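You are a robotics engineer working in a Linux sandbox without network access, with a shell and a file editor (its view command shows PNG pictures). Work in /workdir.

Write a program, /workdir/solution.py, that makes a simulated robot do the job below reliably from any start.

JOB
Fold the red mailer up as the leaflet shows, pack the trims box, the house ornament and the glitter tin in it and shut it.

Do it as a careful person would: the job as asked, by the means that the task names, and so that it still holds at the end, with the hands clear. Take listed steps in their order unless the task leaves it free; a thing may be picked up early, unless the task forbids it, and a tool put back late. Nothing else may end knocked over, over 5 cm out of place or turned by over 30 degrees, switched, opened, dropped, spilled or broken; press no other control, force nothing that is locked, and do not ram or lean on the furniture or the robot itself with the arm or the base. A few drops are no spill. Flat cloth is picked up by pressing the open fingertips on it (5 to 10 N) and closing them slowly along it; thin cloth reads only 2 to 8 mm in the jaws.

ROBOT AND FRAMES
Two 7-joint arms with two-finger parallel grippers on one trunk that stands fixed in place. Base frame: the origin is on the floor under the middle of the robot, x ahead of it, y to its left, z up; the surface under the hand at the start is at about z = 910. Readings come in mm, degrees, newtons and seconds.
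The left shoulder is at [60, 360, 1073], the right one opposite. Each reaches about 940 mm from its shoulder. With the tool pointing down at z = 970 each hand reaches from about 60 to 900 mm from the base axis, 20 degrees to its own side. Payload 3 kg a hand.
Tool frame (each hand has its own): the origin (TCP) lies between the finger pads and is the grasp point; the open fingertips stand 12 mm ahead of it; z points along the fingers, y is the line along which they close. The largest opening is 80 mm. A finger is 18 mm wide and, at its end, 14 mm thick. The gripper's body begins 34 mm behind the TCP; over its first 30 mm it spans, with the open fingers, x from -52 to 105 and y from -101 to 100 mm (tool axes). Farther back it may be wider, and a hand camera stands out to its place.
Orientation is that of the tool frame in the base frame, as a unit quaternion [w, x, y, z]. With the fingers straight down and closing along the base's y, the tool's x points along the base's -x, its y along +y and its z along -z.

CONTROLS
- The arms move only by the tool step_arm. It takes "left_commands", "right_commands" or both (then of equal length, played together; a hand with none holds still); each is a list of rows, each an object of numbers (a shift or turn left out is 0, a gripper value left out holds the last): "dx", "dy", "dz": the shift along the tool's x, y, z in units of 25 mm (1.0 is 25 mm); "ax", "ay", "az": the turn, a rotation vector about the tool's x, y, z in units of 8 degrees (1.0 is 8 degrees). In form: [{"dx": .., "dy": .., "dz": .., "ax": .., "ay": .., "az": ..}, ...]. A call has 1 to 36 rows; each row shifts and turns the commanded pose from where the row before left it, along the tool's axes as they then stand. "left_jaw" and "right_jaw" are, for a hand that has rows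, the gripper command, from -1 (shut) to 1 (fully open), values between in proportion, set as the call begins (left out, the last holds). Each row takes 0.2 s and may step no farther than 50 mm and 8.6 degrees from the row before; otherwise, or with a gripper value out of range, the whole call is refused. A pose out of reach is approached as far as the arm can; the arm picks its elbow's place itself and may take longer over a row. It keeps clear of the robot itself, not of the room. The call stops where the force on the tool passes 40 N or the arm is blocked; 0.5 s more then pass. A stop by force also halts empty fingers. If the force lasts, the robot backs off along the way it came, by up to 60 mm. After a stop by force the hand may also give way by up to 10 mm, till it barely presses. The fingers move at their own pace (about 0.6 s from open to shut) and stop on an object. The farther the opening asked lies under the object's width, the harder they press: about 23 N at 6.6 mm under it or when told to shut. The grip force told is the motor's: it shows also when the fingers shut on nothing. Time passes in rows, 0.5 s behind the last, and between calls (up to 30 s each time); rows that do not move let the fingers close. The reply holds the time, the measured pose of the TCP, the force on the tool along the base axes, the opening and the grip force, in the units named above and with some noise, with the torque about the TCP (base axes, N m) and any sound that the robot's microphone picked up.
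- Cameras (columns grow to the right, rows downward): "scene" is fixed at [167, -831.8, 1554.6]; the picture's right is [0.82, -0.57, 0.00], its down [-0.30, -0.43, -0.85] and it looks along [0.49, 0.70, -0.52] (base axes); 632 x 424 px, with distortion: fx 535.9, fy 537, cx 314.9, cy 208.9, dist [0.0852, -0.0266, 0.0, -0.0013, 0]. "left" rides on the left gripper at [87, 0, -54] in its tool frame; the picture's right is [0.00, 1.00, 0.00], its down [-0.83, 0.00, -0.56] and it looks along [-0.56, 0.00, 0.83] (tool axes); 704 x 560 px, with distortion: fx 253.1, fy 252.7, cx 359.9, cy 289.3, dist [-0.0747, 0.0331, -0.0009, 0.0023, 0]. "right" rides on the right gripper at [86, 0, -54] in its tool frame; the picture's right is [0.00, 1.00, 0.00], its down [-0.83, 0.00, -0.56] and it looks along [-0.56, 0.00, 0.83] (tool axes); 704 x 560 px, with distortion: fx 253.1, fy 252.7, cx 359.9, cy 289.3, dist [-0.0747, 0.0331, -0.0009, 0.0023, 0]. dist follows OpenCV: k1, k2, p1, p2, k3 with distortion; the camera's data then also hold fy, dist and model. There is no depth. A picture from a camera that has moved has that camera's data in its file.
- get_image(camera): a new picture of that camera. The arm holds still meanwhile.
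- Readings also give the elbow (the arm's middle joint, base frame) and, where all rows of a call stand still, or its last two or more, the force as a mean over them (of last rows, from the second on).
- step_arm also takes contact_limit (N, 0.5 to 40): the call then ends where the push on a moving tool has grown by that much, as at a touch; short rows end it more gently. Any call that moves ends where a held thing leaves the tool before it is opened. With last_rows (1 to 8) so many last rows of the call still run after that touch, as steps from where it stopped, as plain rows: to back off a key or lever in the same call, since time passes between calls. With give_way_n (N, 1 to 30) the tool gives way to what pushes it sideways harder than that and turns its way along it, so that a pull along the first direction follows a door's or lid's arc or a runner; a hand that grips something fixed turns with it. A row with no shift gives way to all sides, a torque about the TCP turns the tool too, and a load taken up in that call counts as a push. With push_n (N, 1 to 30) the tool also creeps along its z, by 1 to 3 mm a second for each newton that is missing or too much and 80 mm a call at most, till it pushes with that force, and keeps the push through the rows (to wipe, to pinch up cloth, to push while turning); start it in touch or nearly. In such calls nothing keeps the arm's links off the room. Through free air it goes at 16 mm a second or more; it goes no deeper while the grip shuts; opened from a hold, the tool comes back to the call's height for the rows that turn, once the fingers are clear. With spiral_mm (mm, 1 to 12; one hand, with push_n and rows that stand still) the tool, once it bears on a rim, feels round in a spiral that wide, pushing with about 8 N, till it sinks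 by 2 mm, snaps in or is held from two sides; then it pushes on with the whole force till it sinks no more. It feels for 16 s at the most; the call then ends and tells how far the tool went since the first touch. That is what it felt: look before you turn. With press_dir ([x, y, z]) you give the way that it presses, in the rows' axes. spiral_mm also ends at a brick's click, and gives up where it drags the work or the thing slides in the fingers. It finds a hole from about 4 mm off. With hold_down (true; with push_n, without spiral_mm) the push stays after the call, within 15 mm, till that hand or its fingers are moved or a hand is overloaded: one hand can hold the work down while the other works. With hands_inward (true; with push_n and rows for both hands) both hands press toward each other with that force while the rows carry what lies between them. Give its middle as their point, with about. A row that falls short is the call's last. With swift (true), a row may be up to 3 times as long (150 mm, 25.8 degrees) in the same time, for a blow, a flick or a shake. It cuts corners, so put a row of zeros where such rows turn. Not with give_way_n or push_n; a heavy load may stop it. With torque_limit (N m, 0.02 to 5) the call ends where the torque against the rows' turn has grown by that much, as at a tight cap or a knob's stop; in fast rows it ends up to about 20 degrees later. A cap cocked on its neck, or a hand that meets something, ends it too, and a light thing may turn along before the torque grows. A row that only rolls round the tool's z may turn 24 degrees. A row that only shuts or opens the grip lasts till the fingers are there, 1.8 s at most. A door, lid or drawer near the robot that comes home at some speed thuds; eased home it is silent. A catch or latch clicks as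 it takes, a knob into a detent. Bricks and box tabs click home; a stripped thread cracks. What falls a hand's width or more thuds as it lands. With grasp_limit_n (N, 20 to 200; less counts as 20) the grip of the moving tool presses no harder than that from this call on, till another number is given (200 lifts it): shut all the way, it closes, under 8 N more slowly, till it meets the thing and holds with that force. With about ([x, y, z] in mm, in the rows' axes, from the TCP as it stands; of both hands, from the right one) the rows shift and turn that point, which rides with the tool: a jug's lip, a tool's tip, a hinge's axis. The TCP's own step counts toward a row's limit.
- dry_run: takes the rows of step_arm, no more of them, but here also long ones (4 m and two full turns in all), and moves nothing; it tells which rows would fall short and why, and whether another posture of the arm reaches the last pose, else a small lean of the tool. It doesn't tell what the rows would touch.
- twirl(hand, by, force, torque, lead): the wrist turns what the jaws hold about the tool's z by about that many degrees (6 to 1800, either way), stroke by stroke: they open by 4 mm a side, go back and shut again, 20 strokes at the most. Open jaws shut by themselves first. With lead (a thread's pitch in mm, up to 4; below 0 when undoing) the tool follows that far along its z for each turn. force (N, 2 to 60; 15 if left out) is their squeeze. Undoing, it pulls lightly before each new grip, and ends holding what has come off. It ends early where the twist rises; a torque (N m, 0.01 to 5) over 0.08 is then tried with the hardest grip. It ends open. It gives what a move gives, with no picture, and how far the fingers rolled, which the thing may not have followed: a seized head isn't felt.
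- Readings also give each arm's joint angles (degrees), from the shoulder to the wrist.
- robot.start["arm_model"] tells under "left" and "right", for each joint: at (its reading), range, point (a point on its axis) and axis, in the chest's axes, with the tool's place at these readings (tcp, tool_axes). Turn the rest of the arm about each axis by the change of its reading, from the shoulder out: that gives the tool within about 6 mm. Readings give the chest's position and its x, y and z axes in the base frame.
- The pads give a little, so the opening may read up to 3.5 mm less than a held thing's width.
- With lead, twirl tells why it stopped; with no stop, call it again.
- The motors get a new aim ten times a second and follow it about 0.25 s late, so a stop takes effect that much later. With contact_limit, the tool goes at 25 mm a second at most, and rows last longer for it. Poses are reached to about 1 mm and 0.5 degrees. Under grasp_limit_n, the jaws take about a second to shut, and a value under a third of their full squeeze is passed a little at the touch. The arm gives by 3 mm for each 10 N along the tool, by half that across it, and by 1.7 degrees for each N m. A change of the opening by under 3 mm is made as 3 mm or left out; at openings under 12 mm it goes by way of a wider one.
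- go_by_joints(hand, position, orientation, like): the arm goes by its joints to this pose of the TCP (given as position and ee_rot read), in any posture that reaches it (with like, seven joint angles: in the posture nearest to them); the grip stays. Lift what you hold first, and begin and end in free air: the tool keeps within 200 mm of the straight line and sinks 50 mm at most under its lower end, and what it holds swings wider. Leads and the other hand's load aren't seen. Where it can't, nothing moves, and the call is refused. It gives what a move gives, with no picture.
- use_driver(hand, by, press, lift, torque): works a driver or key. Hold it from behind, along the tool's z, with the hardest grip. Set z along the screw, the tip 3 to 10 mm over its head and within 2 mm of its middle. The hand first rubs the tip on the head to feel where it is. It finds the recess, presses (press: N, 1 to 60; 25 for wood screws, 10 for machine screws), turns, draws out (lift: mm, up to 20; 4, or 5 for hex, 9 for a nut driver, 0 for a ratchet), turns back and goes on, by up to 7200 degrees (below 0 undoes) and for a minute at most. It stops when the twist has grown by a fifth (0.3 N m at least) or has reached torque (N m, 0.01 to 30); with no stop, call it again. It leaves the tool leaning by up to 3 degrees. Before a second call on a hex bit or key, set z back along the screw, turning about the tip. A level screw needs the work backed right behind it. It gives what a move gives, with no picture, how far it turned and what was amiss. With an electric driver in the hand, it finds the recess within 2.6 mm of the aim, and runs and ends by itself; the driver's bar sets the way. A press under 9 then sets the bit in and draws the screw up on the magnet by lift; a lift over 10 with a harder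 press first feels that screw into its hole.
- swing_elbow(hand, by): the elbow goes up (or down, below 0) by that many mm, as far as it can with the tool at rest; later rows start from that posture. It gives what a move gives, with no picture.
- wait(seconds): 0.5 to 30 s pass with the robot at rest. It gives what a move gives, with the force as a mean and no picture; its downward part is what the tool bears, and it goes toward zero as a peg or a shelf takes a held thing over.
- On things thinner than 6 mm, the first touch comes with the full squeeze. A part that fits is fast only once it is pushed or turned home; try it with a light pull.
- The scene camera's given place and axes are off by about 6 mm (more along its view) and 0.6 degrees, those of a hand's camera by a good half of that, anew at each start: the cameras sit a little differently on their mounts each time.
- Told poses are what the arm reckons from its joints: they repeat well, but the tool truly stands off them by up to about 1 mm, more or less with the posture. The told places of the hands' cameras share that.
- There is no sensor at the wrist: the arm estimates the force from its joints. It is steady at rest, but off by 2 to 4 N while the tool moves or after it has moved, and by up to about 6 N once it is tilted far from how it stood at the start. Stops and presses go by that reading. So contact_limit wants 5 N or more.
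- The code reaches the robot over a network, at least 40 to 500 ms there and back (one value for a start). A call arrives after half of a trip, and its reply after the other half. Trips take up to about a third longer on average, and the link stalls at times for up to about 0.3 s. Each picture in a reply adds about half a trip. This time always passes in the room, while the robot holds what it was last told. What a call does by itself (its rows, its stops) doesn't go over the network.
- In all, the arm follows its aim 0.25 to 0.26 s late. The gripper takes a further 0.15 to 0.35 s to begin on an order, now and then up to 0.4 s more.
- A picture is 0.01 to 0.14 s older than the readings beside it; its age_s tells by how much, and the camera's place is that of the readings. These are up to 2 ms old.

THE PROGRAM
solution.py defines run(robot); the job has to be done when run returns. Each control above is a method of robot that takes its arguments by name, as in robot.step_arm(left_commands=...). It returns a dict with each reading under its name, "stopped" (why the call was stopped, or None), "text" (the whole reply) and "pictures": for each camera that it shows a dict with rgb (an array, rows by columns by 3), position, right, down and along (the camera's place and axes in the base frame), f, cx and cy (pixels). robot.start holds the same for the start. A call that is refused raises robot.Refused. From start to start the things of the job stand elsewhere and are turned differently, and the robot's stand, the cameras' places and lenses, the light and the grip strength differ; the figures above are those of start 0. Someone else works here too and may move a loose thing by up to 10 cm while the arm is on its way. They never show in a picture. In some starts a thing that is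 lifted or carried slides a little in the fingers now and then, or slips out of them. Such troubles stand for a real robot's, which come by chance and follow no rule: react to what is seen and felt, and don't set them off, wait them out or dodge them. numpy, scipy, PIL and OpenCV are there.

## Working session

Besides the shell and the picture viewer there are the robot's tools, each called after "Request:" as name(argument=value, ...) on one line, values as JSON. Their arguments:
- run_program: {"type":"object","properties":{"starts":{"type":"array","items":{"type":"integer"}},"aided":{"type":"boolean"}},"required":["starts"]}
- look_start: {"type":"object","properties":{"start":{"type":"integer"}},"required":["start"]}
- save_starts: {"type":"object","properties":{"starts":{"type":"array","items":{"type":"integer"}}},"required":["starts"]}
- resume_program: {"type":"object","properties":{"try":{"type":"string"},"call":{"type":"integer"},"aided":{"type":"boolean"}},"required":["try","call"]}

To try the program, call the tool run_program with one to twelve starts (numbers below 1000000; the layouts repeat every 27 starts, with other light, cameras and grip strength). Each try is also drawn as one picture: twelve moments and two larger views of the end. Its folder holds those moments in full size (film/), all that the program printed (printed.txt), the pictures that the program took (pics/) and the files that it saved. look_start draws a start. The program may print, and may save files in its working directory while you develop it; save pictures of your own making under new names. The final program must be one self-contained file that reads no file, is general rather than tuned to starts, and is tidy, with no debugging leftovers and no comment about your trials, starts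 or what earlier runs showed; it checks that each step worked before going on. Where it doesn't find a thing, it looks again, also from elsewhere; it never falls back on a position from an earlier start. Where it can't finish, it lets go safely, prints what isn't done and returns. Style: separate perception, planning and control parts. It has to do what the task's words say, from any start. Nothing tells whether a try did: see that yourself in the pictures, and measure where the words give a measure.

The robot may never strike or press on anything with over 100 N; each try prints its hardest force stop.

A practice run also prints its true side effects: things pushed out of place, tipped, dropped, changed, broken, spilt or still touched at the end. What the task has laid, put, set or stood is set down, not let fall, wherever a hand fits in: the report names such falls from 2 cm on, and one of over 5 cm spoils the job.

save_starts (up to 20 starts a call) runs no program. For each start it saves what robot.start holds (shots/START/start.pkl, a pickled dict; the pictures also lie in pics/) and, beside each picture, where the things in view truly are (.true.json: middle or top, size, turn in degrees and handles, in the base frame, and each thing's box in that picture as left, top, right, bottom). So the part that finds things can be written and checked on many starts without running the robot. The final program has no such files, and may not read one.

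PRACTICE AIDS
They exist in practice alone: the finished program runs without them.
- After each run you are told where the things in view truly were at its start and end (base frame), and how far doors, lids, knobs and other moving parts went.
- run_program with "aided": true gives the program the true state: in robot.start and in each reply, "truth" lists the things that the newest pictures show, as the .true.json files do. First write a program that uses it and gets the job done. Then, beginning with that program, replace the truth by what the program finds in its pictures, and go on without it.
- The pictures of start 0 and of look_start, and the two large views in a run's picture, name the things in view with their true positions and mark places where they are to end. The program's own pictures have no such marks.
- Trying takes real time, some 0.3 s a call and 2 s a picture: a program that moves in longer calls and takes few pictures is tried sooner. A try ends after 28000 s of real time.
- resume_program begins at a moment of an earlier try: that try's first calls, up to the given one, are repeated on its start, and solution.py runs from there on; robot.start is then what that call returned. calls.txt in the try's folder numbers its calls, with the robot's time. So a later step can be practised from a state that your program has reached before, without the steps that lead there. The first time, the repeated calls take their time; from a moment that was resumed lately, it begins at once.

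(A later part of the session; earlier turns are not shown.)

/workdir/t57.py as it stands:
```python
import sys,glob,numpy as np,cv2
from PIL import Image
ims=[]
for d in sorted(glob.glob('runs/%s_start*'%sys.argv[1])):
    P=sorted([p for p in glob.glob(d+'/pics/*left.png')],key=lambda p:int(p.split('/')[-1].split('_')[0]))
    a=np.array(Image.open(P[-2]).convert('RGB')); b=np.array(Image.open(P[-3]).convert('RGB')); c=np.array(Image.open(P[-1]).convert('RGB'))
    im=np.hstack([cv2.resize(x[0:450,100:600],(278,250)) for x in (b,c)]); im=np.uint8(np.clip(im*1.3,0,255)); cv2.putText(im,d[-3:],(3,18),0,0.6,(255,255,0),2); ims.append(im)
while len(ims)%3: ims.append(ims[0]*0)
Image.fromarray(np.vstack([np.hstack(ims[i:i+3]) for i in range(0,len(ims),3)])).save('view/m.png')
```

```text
truly, at the end (base frame, mm): red mailer left wall top middle [563.0, 184.0, 980.0], turned to 88.7 degrees (shut 90.0, open 0.0); red mailer right wall top middle [565.0, -6.0, 980.0], turned to 87.9 degrees (shut 90.0, open 0.0); red mailer left lid wing middle [564.0, 175.0, 953.0], turned to 92.3 degrees (shut 90.0, open 0.0); red mailer right lid wing middle [565.0, 3.0, 953.0], turned to 92.3 degrees (shut 90.0, open 0.0); red mailer left outer wall middle [563.0, 187.0, 946.0], turned to 89.6 degrees (shut 90.0, open 0.0); red mailer right outer wall middle [565.0, -10.0, 946.0], turned to 89.6 degrees (shut 90.0, open 0.0); red mailer left inner wall middle [563.0, 180.0, 946.0], turned to 90.7 degrees (shut 90.0, open 0.0); red mailer right inner wall middle [565.0, -2.0, 946.0], turned to 91.5 degrees (shut 90.0, open 0.0); red mailer lid middle [564.0, 89.0, 978.0], turned to 90.0 degrees (shut 90.0, open 0.0); red mailer tuck flap middle [512.0, 88.0, 947.0], turned to 89.6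 degrees (shut 90.0, open 0.0); red mailer front wall middle [509.0, 88.0, 945.0], turned to 89.2 degrees (shut 90.0, open 0.0); dishwasher tablet middle [620.0, 360.0, 917.0], turned -66.0 degrees; dishwasher tablet middle [635.0, 420.0, 917.0], turned -78.0 degrees; dishwasher program dial middle [453.0, 315.0, 797.0], turned to 0.0 degrees (shut 0.0, open 240.0); dishwasher tablet middle [620.0, 480.0, 917.0], turned -90.0 degrees; dishwasher start button middle [462.0, 32.0, 791.0], slid to -0.0 (shut 0.0, open 2.0)
truly, parts that move: red mailer left outer wall turns from 90 (shut) to 0 (open) degrees: -0 at the start, -0.4 to 90.3 on the way, 89.6 at the end; red mailer front wall turns from 90 (shut) to 0 (open) degrees: -0 at the start, -0 to 147.4 on the way, 89.2 at the end; red mailer left front ear turns from 90 (shut) to 0 (open) degrees: -0 at the start, -27.9 to 127.5 on the way, 89.5 at the end; red mailer back wall turns from 90 (shut) to 0 (open) degrees: -0 at the start, -0.1 to 147.3 on the way, 91.1 at the end; red mailer right wall top turns from 90 (shut) to 0 (open) degrees: 0 at the start, -0.6 to 98.8 on the way, 87.9 at the end; red mailer right outer wall turns from 90 (shut) to 0 (open) degrees: -0 at the start, -1.1 to 90.4 on the way, 89.6 at the end; red mailer left wall top turns from 90 (shut) to 0 (open) degrees: 0 at the start, 0 to 99.4 on the way, 88.7 at the end; red mailer left back ear turns from 90 (shut) to 0 (open) degrees: 0 at the start, -24.1 to 133 on the way, 89.5 at the end
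The mailer is folded, packed and shut.

start 220: the program ran to its end; ended at 966 s after 638 calls; force stops 0; side effects: none; picture: runs/171_start220/film.png
truly, at the start (base frame, mm): red mailer middle [636.0, 121.0, 911.0], turned -96.0 degrees; trims box middle [799.0, -124.0, 919.0], turned -98.0 degrees; red mailer inside top [640.0, 120.0, 913.0], turned -96.0 degrees; house ornament middle [598.0, -211.0, 919.0], turned -33.0 degrees; glitter tin middle [725.0, -208.0, 919.0], turned -158.0 degrees; red door gable middle [552.0, -400.0, 975.0], turned -135.0 degrees; red mailer front wall middle [548.0, 130.0, 911.0], turned to 0.0 degrees (shut 90.0, open 0.0); blue window gable middle [581.0, -429.0, 975.0], turned -135.0 degrees; red mailer left front ear middle [562.0, 248.0, 911.0], turned to -0.0 degrees (shut 90.0, open 0.0); window wall middle [522.0, -370.0, 949.0], turned -135.0 degrees; snowy tree middle [615.0, -307.0, 957.0], turned -90.0 degrees; window wall middle [492.0, -340.0, 949.0], turned -135.0 degrees; snowy tree middle [668.0, -360.0, 957.0], turned -90.0 degrees; red mailer left outer wall middle [650.0, 252.0, 911.0], turned to -0.0 degrees (shut 90.0, open 0.0); wall holder middle [537.0, -385.0, 919.0], turned -135.0 degrees; red mailer right front ear middle [537.0, 12.0, 911.0], turned to -0.0 degrees (shut 90.0, open 0.0)
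truly, at the end (base frame, mm): red mailer left wall top middle [568.0, 198.0, 979.0], turned to 93.2 degrees (shut 90.0, open 0.0); red mailer right wall top middle [571.0, 7.0, 980.0], turned to 89.2 degrees (shut 90.0, open 0.0); red mailer right front ear middle [540.0, 7.0, 944.0], turned to 89.5 degrees (shut 90.0, open 0.0); red mailer left lid wing middle [569.0, 189.0, 953.0], turned to 90.8 degrees (shut 90.0, open 0.0); red mailer right lid wing middle [572.0, 15.0, 953.0], turned to 89.1 degrees (shut 90.0, open 0.0); red mailer left outer wall middle [568.0, 201.0, 946.0], turned to 89.6 degrees (shut 90.0, open 0.0); red mailer right outer wall middle [571.0, 4.0, 946.0], turned to 89.6 degrees (shut 90.0, open 0.0); red mailer left inner wall middle [568.0, 194.0, 946.0], turned to 86.2 degrees (shut 90.0, open 0.0); red mailer right inner wall middle [571.0, 11.0, 946.0], turned to 90.2 degrees (shut 90.0, open 0.0); red mailer lid middle [569.0, 103.0, 978.0], turned to 90.7 degrees (shut 90.0, open 0.0); red mailer front wall middle [515.0, 102.0, 945.0], turned to 89.2 degrees (shut 90.0, open 0.0); red mailer tuck flap middle [518.0, 102.0, 946.0], turned to 88.9 degrees (shut 90.0, open 0.0); red mailer back wall middle [623.0, 103.0, 946.0], turned to 91.1 degrees (shut 90.0, open 0.0); window wall middle [492.0, -340.0, 949.0], turned -135.0 degrees; dishwasher tablet middle [670.0, 410.0, 917.0], turned -66.0 degrees; snowy tree middle [615.0, -307.0, 957.0], turned -90.0 degrees
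truly, parts that move: red mailer front wall turns from 90 (shut) to 0 (open) degrees: 0 at the start, 0 to 146.2 on the way, 89.2 at the end; red mailer left front ear turns from 90 (shut) to 0 (open) degrees: -0 at the start, -25.5 to 126.1 on the way, 89.5 at the end; red mailer left outer wall turns from 90 (shut) to 0 (open) degrees: -0 at the start, -0 to 90.4 on the way, 89.6 at the end; red mailer right front ear turns from 90 (shut) to 0 (open) degrees: -0 at the start, -25.5 to 122.5 on the way, 89.5 at the end; red mailer right wall top turns from 90 (shut) to 0 (open) degrees: 0 at the start, -0.3 to 96.8 on the way, 89.2 at the end; red mailer right outer wall turns from 90 (shut) to 0 (open) degrees: -0 at the start, -2.1 to 90.4 on the way, 89.6 at the end; red mailer left wall top turns from 90 (shut) to 0 (open) degrees: 0 at the start, 0 to 99 on the way, 93.2 at the end; red mailer right inner wall turns from 90 (shut) to 0 (open) degrees: 0 at the start, 0 to 106.7 on the way, 90.2 at the end
Trying to pack the glitter tin: the thing left the fingers.
The mailer is folded, packed and shut.

start 221: the program ran to its end; ended at 1127 s after 698 calls; force stops 0; side effects: none; picture: runs/171_start221/film.png
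truly, at the start (base frame, mm): red mailer middle [684.0, 62.0, 911.0], turned 21.0 degrees; trims box middle [745.0, -137.0, 919.0], turned 99.0 degrees; red mailer inside top [683.0, 66.0, 913.0], turned 21.0 degrees; house ornament middle [531.0, -139.0, 919.0], turned -147.0 degrees; glitter tin middle [637.0, -220.0, 919.0], turned 6.0 degrees; window wall middle [442.0, -340.0, 949.0], turned -135.0 degrees; red door gable middle [502.0, -400.0, 975.0], turned -135.0 degrees; window wall middle [472.0, -370.0, 949.0], turned -135.0 degrees; red mailer left back ear middle [542.0, 101.0, 911.0], turned to 0.0 degrees (shut 90.0, open 0.0); snowy tree middle [565.0, -307.0, 957.0], turned -90.0 degrees; red mailer left lid wing middle [517.0, 185.0, 911.0], turned to 0.0 degrees (shut 90.0, open 0.0); blue window gable middle [531.0, -430.0, 975.0], turned -135.0 degrees; red mailer back wall middle [653.0, 145.0, 911.0], turned to -0.0 degrees (shut 90.0, open 0.0); red mailer lid middle [622.0, 225.0, 911.0], turned to -0.0 degrees (shut 90.0, open 0.0); red mailer left outer wall middle [560.0, 15.0, 911.0], turned to -0.0 degrees (shut 90.0, open 0.0); wall holder middle [487.0, -385.0, 919.0], turned -135.0 degrees
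truly, at the end (base frame, mm): red mailer left wall top middle [559.0, 195.0, 980.0], turned to 88.9 degrees (shut 90.0, open 0.0); red mailer right wall top middle [562.0, 4.0, 980.0], turned to 88.1 degrees (shut 90.0, open 0.0); red mailer left front ear middle [529.0, 194.0, 944.0], turned to 89.5 degrees (shut 90.0, open 0.0); red mailer left lid wing middle [561.0, 186.0, 953.0], turned to 91.6 degrees (shut 90.0, open 0.0); red mailer right lid wing middle [563.0, 13.0, 953.0], turned to 91.7 degrees (shut 90.0, open 0.0); red mailer left outer wall middle [559.0, 198.0, 946.0], turned to 89.6 degrees (shut 90.0, open 0.0); red mailer right outer wall middle [562.0, 1.0, 946.0], turned to 89.6 degrees (shut 90.0, open 0.0); red mailer left inner wall middle [559.0, 191.0, 946.0], turned to 90.5 degrees (shut 90.0, open 0.0); red mailer right inner wall middle [562.0, 8.0, 946.0], turned to 91.3 degrees (shut 90.0, open 0.0); red mailer lid middle [561.0, 100.0, 978.0], turned to 90.7 degrees (shut 90.0, open 0.0); red mailer front wall middle [506.0, 99.0, 945.0], turned to 89.2 degrees (shut 90.0, open 0.0); red mailer tuck flap middle [509.0, 99.0, 946.0], turned to 88.9 degrees (shut 90.0, open 0.0); dishwasher tablet middle [620.0, 410.0, 917.0], turned -66.0 degrees; window wall middle [442.0, -340.0, 949.0], turned -135.0 degrees; snowy tree middle [565.0, -307.0, 957.0], turned -90.0 degrees; dishwasher tablet middle [635.0, 470.0, 917.0], turned -78.0 degrees
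truly, parts that move: red mailer left back ear turns from 90 (shut) to 0 (open) degrees: 0 at the start, -25 to 131 on the way, 89.5 at the end; red mailer left lid wing turns from 90 (shut) to 0 (open) degrees: 0 at the start, -0.1 to 172 on the way, 91.6 at the end; red mailer back wall turns from 90 (shut) to 0 (open) degrees: -0 at the start, -0 to 147.6 on the way, 91.1 at the end; red mailer lid turns from 90 (shut) to 0 (open) degrees: -0 at the start, -7 to 90.7 on the way, 90.7 at the end; red mailer left outer wall turns from 90 (shut) to 0 (open) degrees: -0 at the start, -0 to 90.4 on the way, 89.6 at the end; red mailer left front ear turns from 90 (shut) to 0 (open) degrees: -0 at the start, -27.9 to 124 on the way, 89.5 at the end; red mailer tuck flap turns from 90 (shut) to 0 (open) degrees: -0 at the start, -0 to 111.5 on the way, 88.9 at the end; red mailer front wall turns from 90 (shut) to 0 (open) degrees: 0 at the start, 0 to 147.3 on the way, 89.2 at the end
The mailer is folded, packed and shut.

start 222: the program ran to its end; ended at 1154 s after 689 calls; force stops 0; side effects: none; picture: runs/171_start222/film.png
truly, at the start (base frame, mm): red mailer middle [607.0, 73.0, 911.0], turned 34.0 degrees; trims box middle [734.0, -160.0, 919.0], turned -176.0 degrees; red mailer inside top [605.0, 76.0, 913.0], turned 34.0 degrees; house ornament middle [606.0, -186.0, 919.0], turned 161.0 degrees; glitter tin middle [870.0, -53.0, 919.0], turned 12.0 degrees; red mailer lid middle [510.0, 218.0, 911.0], turned to -0.0 degrees (shut 90.0, open 0.0); red mailer back wall middle [558.0, 146.0, 911.0], turned to -0.0 degrees (shut 90.0, open 0.0); red mailer tuck flap middle [464.0, 287.0, 911.0], turned to -0.0 degrees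 (shut 90.0, open 0.0); red mailer left lid wing middle [417.0, 155.0, 911.0], turned to 0.0 degrees (shut 90.0, open 0.0); red mailer right lid wing middle [603.0, 280.0, 911.0], turned to 0.0 degrees (shut 90.0, open 0.0); red mailer left back ear middle [460.0, 79.0, 911.0], turned to 0.0 degrees (shut 90.0, open 0.0); red door gable middle [502.0, -400.0, 975.0], turned -135.0 degrees; blue window gable middle [531.0, -430.0, 975.0], turned -135.0 degrees; red mailer right back ear middle [658.0, 211.0, 911.0], turned to 0.0 degrees (shut 90.0, open 0.0); snowy tree middle [618.0, -360.0, 957.0], turned -90.0 degrees; snowy tree middle [565.0, -307.0, 957.0], turned -90.0 degrees
truly, at the end (base frame, mm): red mailer right wall top middle [563.0, 7.0, 980.0], turned to 88.5 degrees (shut 90.0, open 0.0); red mailer left wall top middle [562.0, 197.0, 979.0], turned to 93.0 degrees (shut 90.0, open 0.0); red mailer right lid wing middle [565.0, 15.0, 952.0], turned to 91.1 degrees (shut 90.0, open 0.0); red mailer right outer wall middle [563.0, 3.0, 946.0], turned to 89.6 degrees (shut 90.0, open 0.0); red mailer left lid wing middle [564.0, 188.0, 952.0], turned to 92.4 degrees (shut 90.0, open 0.0); red mailer left outer wall middle [562.0, 200.0, 946.0], turned to 89.6 degrees (shut 90.0, open 0.0); red mailer right inner wall middle [563.0, 11.0, 946.0], turned to 90.9 degrees (shut 90.0, open 0.0); red mailer left inner wall middle [562.0, 193.0, 946.0], turned to 86.4 degrees (shut 90.0, open 0.0); red mailer lid middle [563.0, 102.0, 977.0], turned to 91.3 degrees (shut 90.0, open 0.0); red mailer front wall middle [508.0, 102.0, 945.0], turned to 89.3 degrees (shut 90.0, open 0.0); dishwasher tablet middle [622.0, 411.0, 917.0], turned -62.0 degrees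; window wall middle [442.0, -340.0, 949.0], turned -135.0 degrees; snowy tree middle [565.0, -307.0, 957.0], turned -90.0 degrees; dishwasher tablet middle [635.0, 470.0, 917.0], turned -78.0 degrees; dishwasher program dial middle [453.0, 365.0, 797.0], turned to 0.0 degrees (shut 0.0, open 240.0); window wall middle [472.0, -370.0, 949.0], turned -135.0 degrees
truly, parts that move: red mailer lid turns from 90 (shut) to 0 (open) degrees: -0 at the start, -6.6 to 91.3 on the way, 91.3 at the end; red mailer back wall turns from 90 (shut) to 0 (open) degrees: -0 at the start, -0.6 to 144 on the way, 91.1 at the end; red mailer tuck flap turns from 90 (shut) to 0 (open) degrees: -0 at the start, -0 to 111.3 on the way, 88.3 at the end; red mailer left lid wing turns from 90 (shut) to 0 (open) degrees: 0 at the start, -1 to 172 on the way, 92.4 at the end; red mailer right lid wing turns from 90 (shut) to 0 (open) degrees: 0 at the start, -0.8 to 169.6 on the way, 91.1 at the end; red mailer left back ear turns from 90 (shut) to 0 (open) degrees: 0 at the start, -15.8 to 134.9 on the way, 89.5 at the end; red mailer right back ear turns from 90 (shut) to 0 (open) degrees: 0 at the start, -15.8 to 132.8 on the way, 89.5 at the end; red mailer left front ear turns from 90 (shut) to 0 (open) degrees: -0 at the start, -29.5 to 124.7 on the way, 89.5 at the end
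The mailer is folded, packed and shut.

start 223: the program ran to its end; ended at 1289 s after 774 calls; force stops 0; side effects: none; picture: runs/171_start223/film.png
truly, at the start (base frame, mm): red mailer middle [662.0, 99.0, 911.0], turned -70.0 degrees; trims box middle [624.0, -204.0, 919.0], turned -88.0 degrees; red mailer inside top [666.0, 100.0, 913.0], turned -70.0 degrees; house ornament middle [511.0, -281.0, 919.0], turned 54.0 degrees; glitter tin middle [800.0, -138.0, 919.0], turned -178.0 degrees; red mailer left outer wall middle [617.0, 223.0, 911.0], turned to -0.0 degrees (shut 90.0, open 0.0); red mailer left front ear middle [540.0, 181.0, 911.0], turned to -0.0 degrees (shut 90.0, open 0.0); red mailer left wall top middle [604.0, 258.0, 911.0], turned to 0.0 degrees (shut 90.0, open 0.0); red mailer front wall middle [580.0, 69.0, 911.0], turned to 0.0 degrees (shut 90.0, open 0.0); red mailer left back ear middle [703.0, 240.0, 911.0], turned to 0.0 degrees (shut 90.0, open 0.0); window wall middle [442.0, -390.0, 949.0], turned -135.0 degrees; red door gable middle [502.0, -450.0, 975.0], turned -135.0 degrees; red mailer back wall middle [745.0, 129.0, 911.0], turned to -0.0 degrees (shut 90.0, open 0.0); red mailer left inner wall middle [592.0, 293.0, 911.0], turned to 0.0 degrees (shut 90.0, open 0.0); window wall middle [472.0, -420.0, 949.0], turned -135.0 degrees; snowy tree middle [565.0, -357.0, 957.0], turned -90.0 degrees
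truly, at the end (base frame, mm): red mailer left wall top middle [570.0, 184.0, 980.0], turned to 89.4 degrees (shut 90.0, open 0.0); red mailer right wall top middle [571.0, -6.0, 980.0], turned to 88.8 degrees (shut 90.0, open 0.0); red mailer left front ear middle [539.0, 184.0, 944.0], turned to 89.5 degrees (shut 90.0, open 0.0); red mailer right front ear middle [540.0, -6.0, 944.0], turned to 89.5 degrees (shut 90.0, open 0.0); red mailer left lid wing middle [571.0, 175.0, 952.0], turned to 91.9 degrees (shut 90.0, open 0.0); red mailer right lid wing middle [572.0, 3.0, 952.0], turned to 91.6 degrees (shut 90.0, open 0.0); red mailer left outer wall middle [570.0, 188.0, 946.0], turned to 89.6 degrees (shut 90.0, open 0.0); red mailer right outer wall middle [571.0, -9.0, 946.0], turned to 89.6 degrees (shut 90.0, open 0.0); red mailer left inner wall middle [570.0, 181.0, 946.0], turned to 90.0 degrees (shut 90.0, open 0.0); red mailer right inner wall middle [571.0, -2.0, 946.0], turned to 90.6 degrees (shut 90.0, open 0.0); red mailer lid middle [571.0, 89.0, 977.0], turned to 91.2 degrees (shut 90.0, open 0.0); red mailer front wall middle [516.0, 89.0, 945.0], turned to 89.3 degrees (shut 90.0, open 0.0); red mailer tuck flap middle [519.0, 89.0, 945.0], turned to 88.4 degrees (shut 90.0, open 0.0); dishwasher tablet middle [620.0, 360.0, 917.0], turned -66.0 degrees; red mailer back wall middle [624.0, 89.0, 946.0], turned to 91.1 degrees (shut 90.0, open 0.0); dishwasher tablet middle [635.0, 420.0, 917.0], turned -78.0 degrees
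truly, parts that move: red mailer left outer wall turns from 90 (shut) to 0 (open) degrees: -0 at the start, -0.1 to 90.3 on the way, 89.6 at the end; red mailer left front ear turns from 90 (shut) to 0 (open) degrees: -0 at the start, -28.4 to 126 on the way, 89.5 at the end; red mailer left wall top turns from 90 (shut) to 0 (open) degrees: 0 at the start, 0 to 99.4 on the way, 89.4 at the end; red mailer front wall turns from 90 (shut) to 0 (open) degrees: 0 at the start, 0 to 147.6 on the way, 89.3 at the end; red mailer left back ear turns from 90 (shut) to 0 (open) degrees: 0 at the start, -29.3 to 136.3 on the way, 89.5 at the end; red mailer back wall turns from 90 (shut) to 0 (open) degrees: -0 at the start, -0.1 to 149.3 on the way, 91.1 at the end; red mailer left inner wall turns from 90 (shut) to 0 (open) degrees: 0 at the start, 0 to 109.3 on the way, 90 at the end; red mailer right front ear turns from 90 (shut) to 0 (open) degrees: -0 at the start, -28.4 to 123.3 on the way, 89.5 at the end
Trying to pack the house ornament: the thing left the fingers.
Trying to pack the glitter tin: the thing left the fingers.
The mailer is folded, packed and shut.

start 224: the program ran to its end; ended at 1089 s after 705 calls; force stops 0; side effects: none; picture: runs/171_start224/film.png
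truly, at the start (base frame, mm): red mailer middle [592.0, 110.0, 911.0], turned -81.0 degrees; trims box middle [813.0, -120.0, 919.0], turned -32.0 degrees; red mailer inside top [596.0, 110.0, 913.0], turned -81.0 degrees; house ornament middle [565.0, -229.0, 919.0], turned 170.0 degrees; glitter tin middle [659.0, -187.0, 919.0], turned 65.0 degrees; red mailer left outer wall middle [570.0, 240.0, 911.0], turned to -0.0 degrees (shut 90.0, open 0.0); red mailer front wall middle [505.0, 95.0, 911.0], turned to -0.0 degrees (shut 90.0, open 0.0); red mailer back wall middle [679.0, 124.0, 911.0], turned to -0.0 degrees (shut 90.0, open 0.0); red mailer left front ear middle [487.0, 213.0, 911.0], turned to -0.0 degrees (shut 90.0, open 0.0); red mailer left back ear middle [658.0, 241.0, 911.0], turned to 0.0 degrees (shut 90.0, open 0.0); red mailer left wall top middle [564.0, 277.0, 911.0], turned to 0.0 degrees (shut 90.0, open 0.0); red door gable middle [552.0, -400.0, 975.0], turned -135.0 degrees; blue window gable middle [581.0, -430.0, 975.0], turned -135.0 degrees; window wall middle [522.0, -370.0, 949.0], turned -135.0 degrees; red mailer left inner wall middle [558.0, 314.0, 911.0], turned to 0.0 degrees (shut 90.0, open 0.0); window wall middle [492.0, -340.0, 949.0], turned -135.0 degrees
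truly, at the end (base frame, mm): red mailer right wall top middle [574.0, 3.0, 980.0], turned to 88.5 degrees (shut 90.0, open 0.0); red mailer left wall top middle [572.0, 193.0, 980.0], turned to 88.5 degrees (shut 90.0, open 0.0); red mailer right front ear middle [543.0, 2.0, 944.0], turned to 89.5 degrees (shut 90.0, open 0.0); red mailer left front ear middle [542.0, 193.0, 944.0], turned to 89.5 degrees (shut 90.0, open 0.0); red mailer right lid wing middle [575.0, 11.0, 953.0], turned to 91.1 degrees (shut 90.0, open 0.0); red mailer left lid wing middle [573.0, 185.0, 953.0], turned to 90.0 degrees (shut 90.0, open 0.0); red mailer right outer wall middle [574.0, -1.0, 946.0], turned to 89.6 degrees (shut 90.0, open 0.0); red mailer left outer wall middle [572.0, 196.0, 946.0], turned to 89.6 degrees (shut 90.0, open 0.0); red mailer right inner wall middle [574.0, 6.0, 946.0], turned to 90.9 degrees (shut 90.0, open 0.0); red mailer left inner wall middle [572.0, 189.0, 946.0], turned to 90.9 degrees (shut 90.0, open 0.0); red mailer lid middle [573.0, 98.0, 978.0], turned to 90.6 degrees (shut 90.0, open 0.0); red mailer front wall middle [518.0, 97.0, 945.0], turned to 89.2 degrees (shut 90.0, open 0.0); red mailer tuck flap middle [521.0, 97.0, 946.0], turned to 89.0 degrees (shut 90.0, open 0.0); window wall middle [492.0, -340.0, 949.0], turned -135.0 degrees; dishwasher tablet middle [670.0, 410.0, 917.0], turned -66.0 degrees; snowy tree middle [615.0, -307.0, 957.0], turned -90.0 degrees
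truly, parts that move: red mailer left outer wall turns from 90 (shut) to 0 (open) degrees: -0 at the start, -0 to 90.4 on the way, 89.6 at the end; red mailer front wall turns from 90 (shut) to 0 (open) degrees: -0 at the start, -0 to 147.1 on the way, 89.2 at the end; red mailer back wall turns from 90 (shut) to 0 (open) degrees: -0 at the start, -0.1 to 147.9 on the way, 91.1 at the end; red mailer left front ear turns from 90 (shut) to 0 (open) degrees: -0 at the start, -27.9 to 122.3 on the way, 89.5 at the end; red mailer left back ear turns from 90 (shut) to 0 (open) degrees: 0 at the start, -25.8 to 131.6 on the way, 89.5 at the end; red mailer left wall top turns from 90 (shut) to 0 (open) degrees: 0 at the start, 0 to 99.1 on the way, 88.5 at the end; red mailer left inner wall turns from 90 (shut) to 0 (open) degrees: 0 at the start, 0 to 110.5 on the way, 90.9 at the end; red mailer right outer wall turns from 90 (shut) to 0 (open) degrees: -0 at the start, -1.9 to 90.4 on the way, 89.6 at the end
The mailer is folded, packed and shut.

start 228: the program ran to its end; ended at 1726 s after 1053 calls; force stops 0; side effects: none; picture: runs/171_start228/film.png
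truly, at the start (base frame, mm): red mailer middle [625.0, 159.0, 911.0], turned -101.0 degrees; trims box middle [663.0, -142.0, 919.0], turned 14.0 degrees; red mailer inside top [629.0, 158.0, 913.0], turned -101.0 degrees; house ornament middle [536.0, -158.0, 919.0], turned -80.0 degrees; glitter tin middle [818.0, -93.0, 919.0], turned 151.0 degrees; snowy tree middle [565.0, -257.0, 957.0], turned -90.0 degrees; red door gable middle [502.0, -350.0, 975.0], turned -135.0 degrees; snowy tree middle [618.0, -310.0, 957.0], turned -90.0 degrees; blue window gable middle [531.0, -380.0, 975.0], turned -135.0 degrees; window wall middle [472.0, -320.0, 949.0], turned -135.0 degrees; red mailer left front ear middle [564.0, 292.0, 911.0], turned to -0.0 degrees (shut 90.0, open 0.0); window wall middle [442.0, -290.0, 949.0], turned -135.0 degrees; red mailer front wall middle [539.0, 176.0, 911.0], turned to 0.0 degrees (shut 90.0, open 0.0); red mailer left outer wall middle [651.0, 289.0, 911.0], turned to -0.0 degrees (shut 90.0, open 0.0); red mailer left wall top middle [659.0, 325.0, 911.0], turned to 0.0 degrees (shut 90.0, open 0.0); wall holder middle [487.0, -335.0, 919.0], turned -135.0 degrees
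truly, at the end (base frame, mm): red mailer left wall top middle [563.0, 195.0, 980.0], turned to 89.3 degrees (shut 90.0, open 0.0); red mailer right wall top middle [561.0, 5.0, 980.0], turned to 88.3 degrees (shut 90.0, open 0.0); red mailer left front ear middle [532.0, 195.0, 944.0], turned to 89.5 degrees (shut 90.0, open 0.0); red mailer right front ear middle [531.0, 5.0, 944.0], turned to 89.5 degrees (shut 90.0, open 0.0); red mailer left lid wing middle [564.0, 186.0, 953.0], turned to 91.6 degrees (shut 90.0, open 0.0); red mailer right lid wing middle [562.0, 14.0, 953.0], turned to 91.5 degrees (shut 90.0, open 0.0); red mailer left outer wall middle [563.0, 198.0, 946.0], turned to 89.6 degrees (shut 90.0, open 0.0); red mailer right outer wall middle [561.0, 1.0, 946.0], turned to 89.6 degrees (shut 90.0, open 0.0); red mailer left inner wall middle [563.0, 191.0, 946.0], turned to 90.1 degrees (shut 90.0, open 0.0); red mailer right inner wall middle [561.0, 9.0, 946.0], turned to 91.1 degrees (shut 90.0, open 0.0); red mailer lid middle [562.0, 100.0, 978.0], turned to 90.7 degrees (shut 90.0, open 0.0); red mailer front wall middle [507.0, 100.0, 945.0], turned to 89.2 degrees (shut 90.0, open 0.0); red mailer tuck flap middle [510.0, 100.0, 946.0], turned to 88.9 degrees (shut 90.0, open 0.0); window wall middle [442.0, -290.0, 949.0], turned -135.0 degrees; snowy tree middle [565.0, -257.0, 957.0], turned -90.0 degrees; window wall middle [472.0, -320.0, 949.0], turned -135.0 degrees
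truly, parts that move: red mailer left front ear turns from 90 (shut) to 0 (open) degrees: -0 at the start, -28 to 124.1 on the way, 89.5 at the end; red mailer front wall turns from 90 (shut) to 0 (open) degrees: 0 at the start, 0 to 147.4 on the way, 89.2 at the end; red mailer left outer wall turns from 90 (shut) to 0 (open) degrees: -0 at the start, -0 to 90.3 on the way, 89.6 at the end; red mailer left wall top turns from 90 (shut) to 0 (open) degrees: 0 at the start, 0 to 99.2 on the way, 89.3 at the end; red mailer right wall top turns from 90 (shut) to 0 (open) degrees: 0 at the start, -0.5 to 98.7 on the way, 88.3 at the end; red mailer right outer wall turns from 90 (shut) to 0 (open) degrees: -0 at the start, -2.1 to 90.4 on the way, 89.6 at the end; red mailer right inner wall turns from 90 (shut) to 0 (open) degrees: 0 at the start, 0 to 114 on the way, 91.1 at the end; red mailer right back ear turns from 90 (shut) to 0 (open) degrees: 0 at the start, -24 to 133.5 on the way, 89.5 at the end
Trying to roll the right wall in: the right wall's tabs didn't click home.
Trying to pack the house ornament: the thing left the fingers.
Trying to pack the house ornament: the thing left the fingers.
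The mailer is folded, packed and shut.
```

```bash
cd /workdir; python t57.py 171; cmp solution.py main_v170.py && echo same; grep -h "" runs/17[01]_start*/printed.txt | sort | uniq -c; grep -il "thud" runs/17[01]_start*/calls.txt; head -3 runs/171_start214/calls.txt | cut -c1-200; grep -i "force\|stop" runs/171_start214/calls.txt | head -3 | cut -c1-200
```

```text
same
     24 The mailer is folded, packed and shut.
      3 Trying to pack the glitter tin: the thing left the fingers.
      3 Trying to pack the house ornament: the thing left the fingers.
      1 Trying to pack the trims box: the thing left the fingers.
      2 Trying to roll the right wall in: the right wall's tabs didn't click home.
1 0.5 s dry_run
2 4.5 s step_arm
3 4.7 s get_image
```

View /workdir/view/m.png

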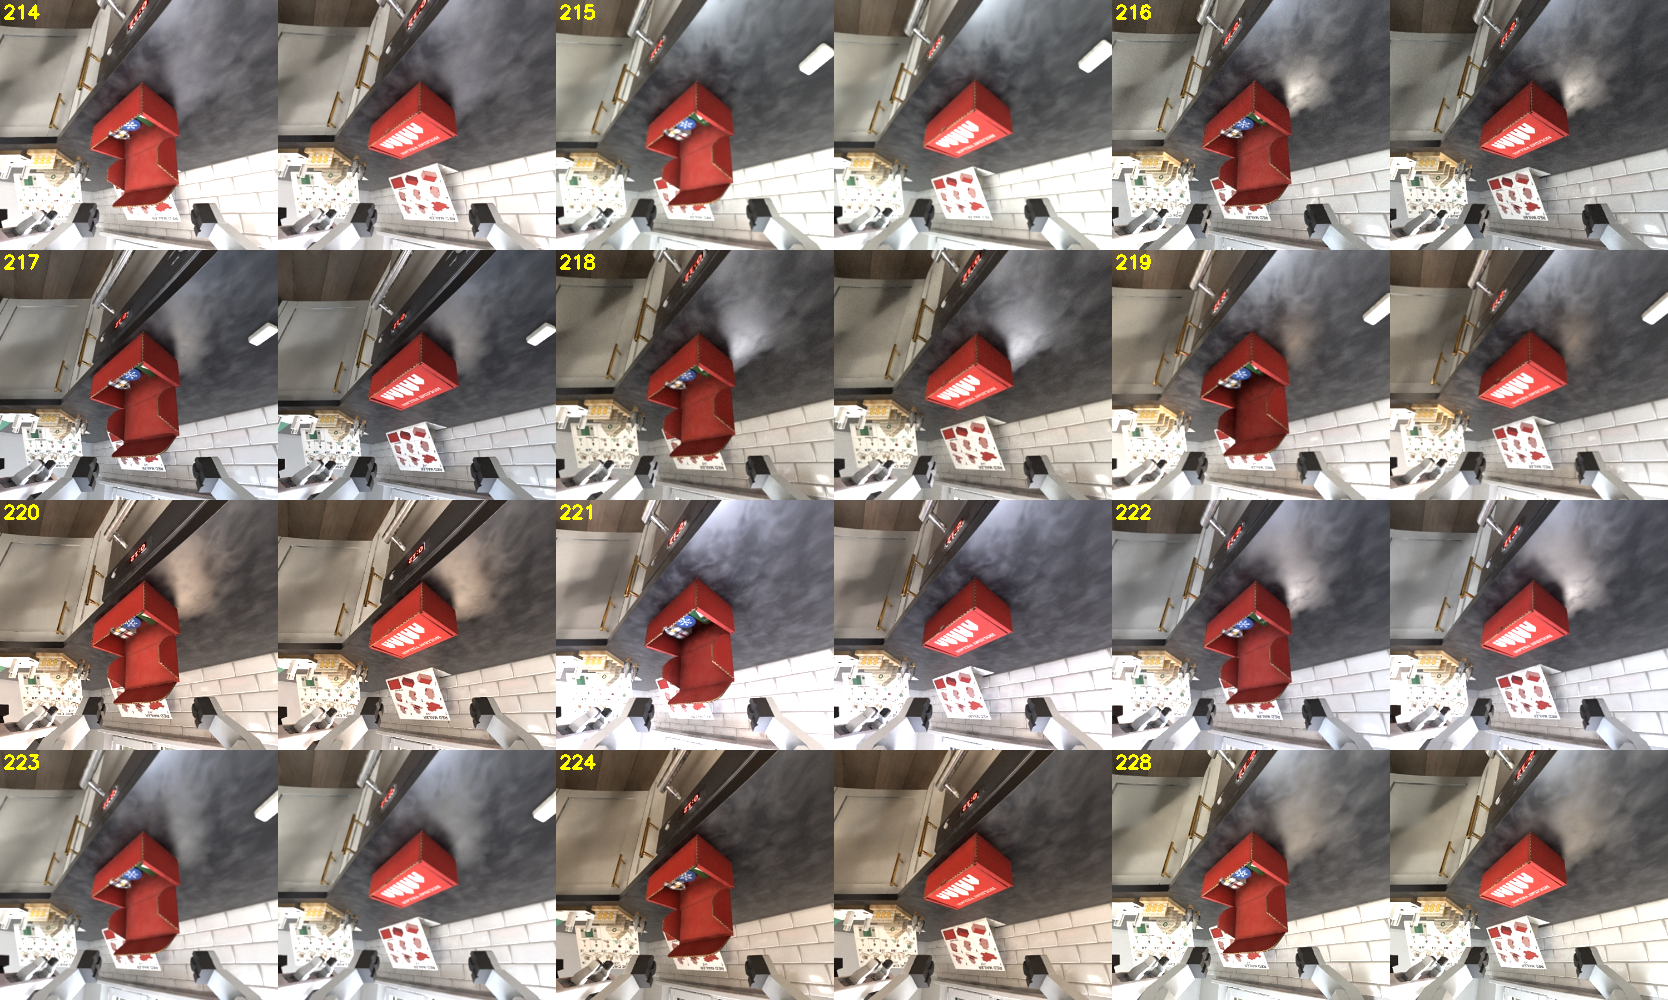

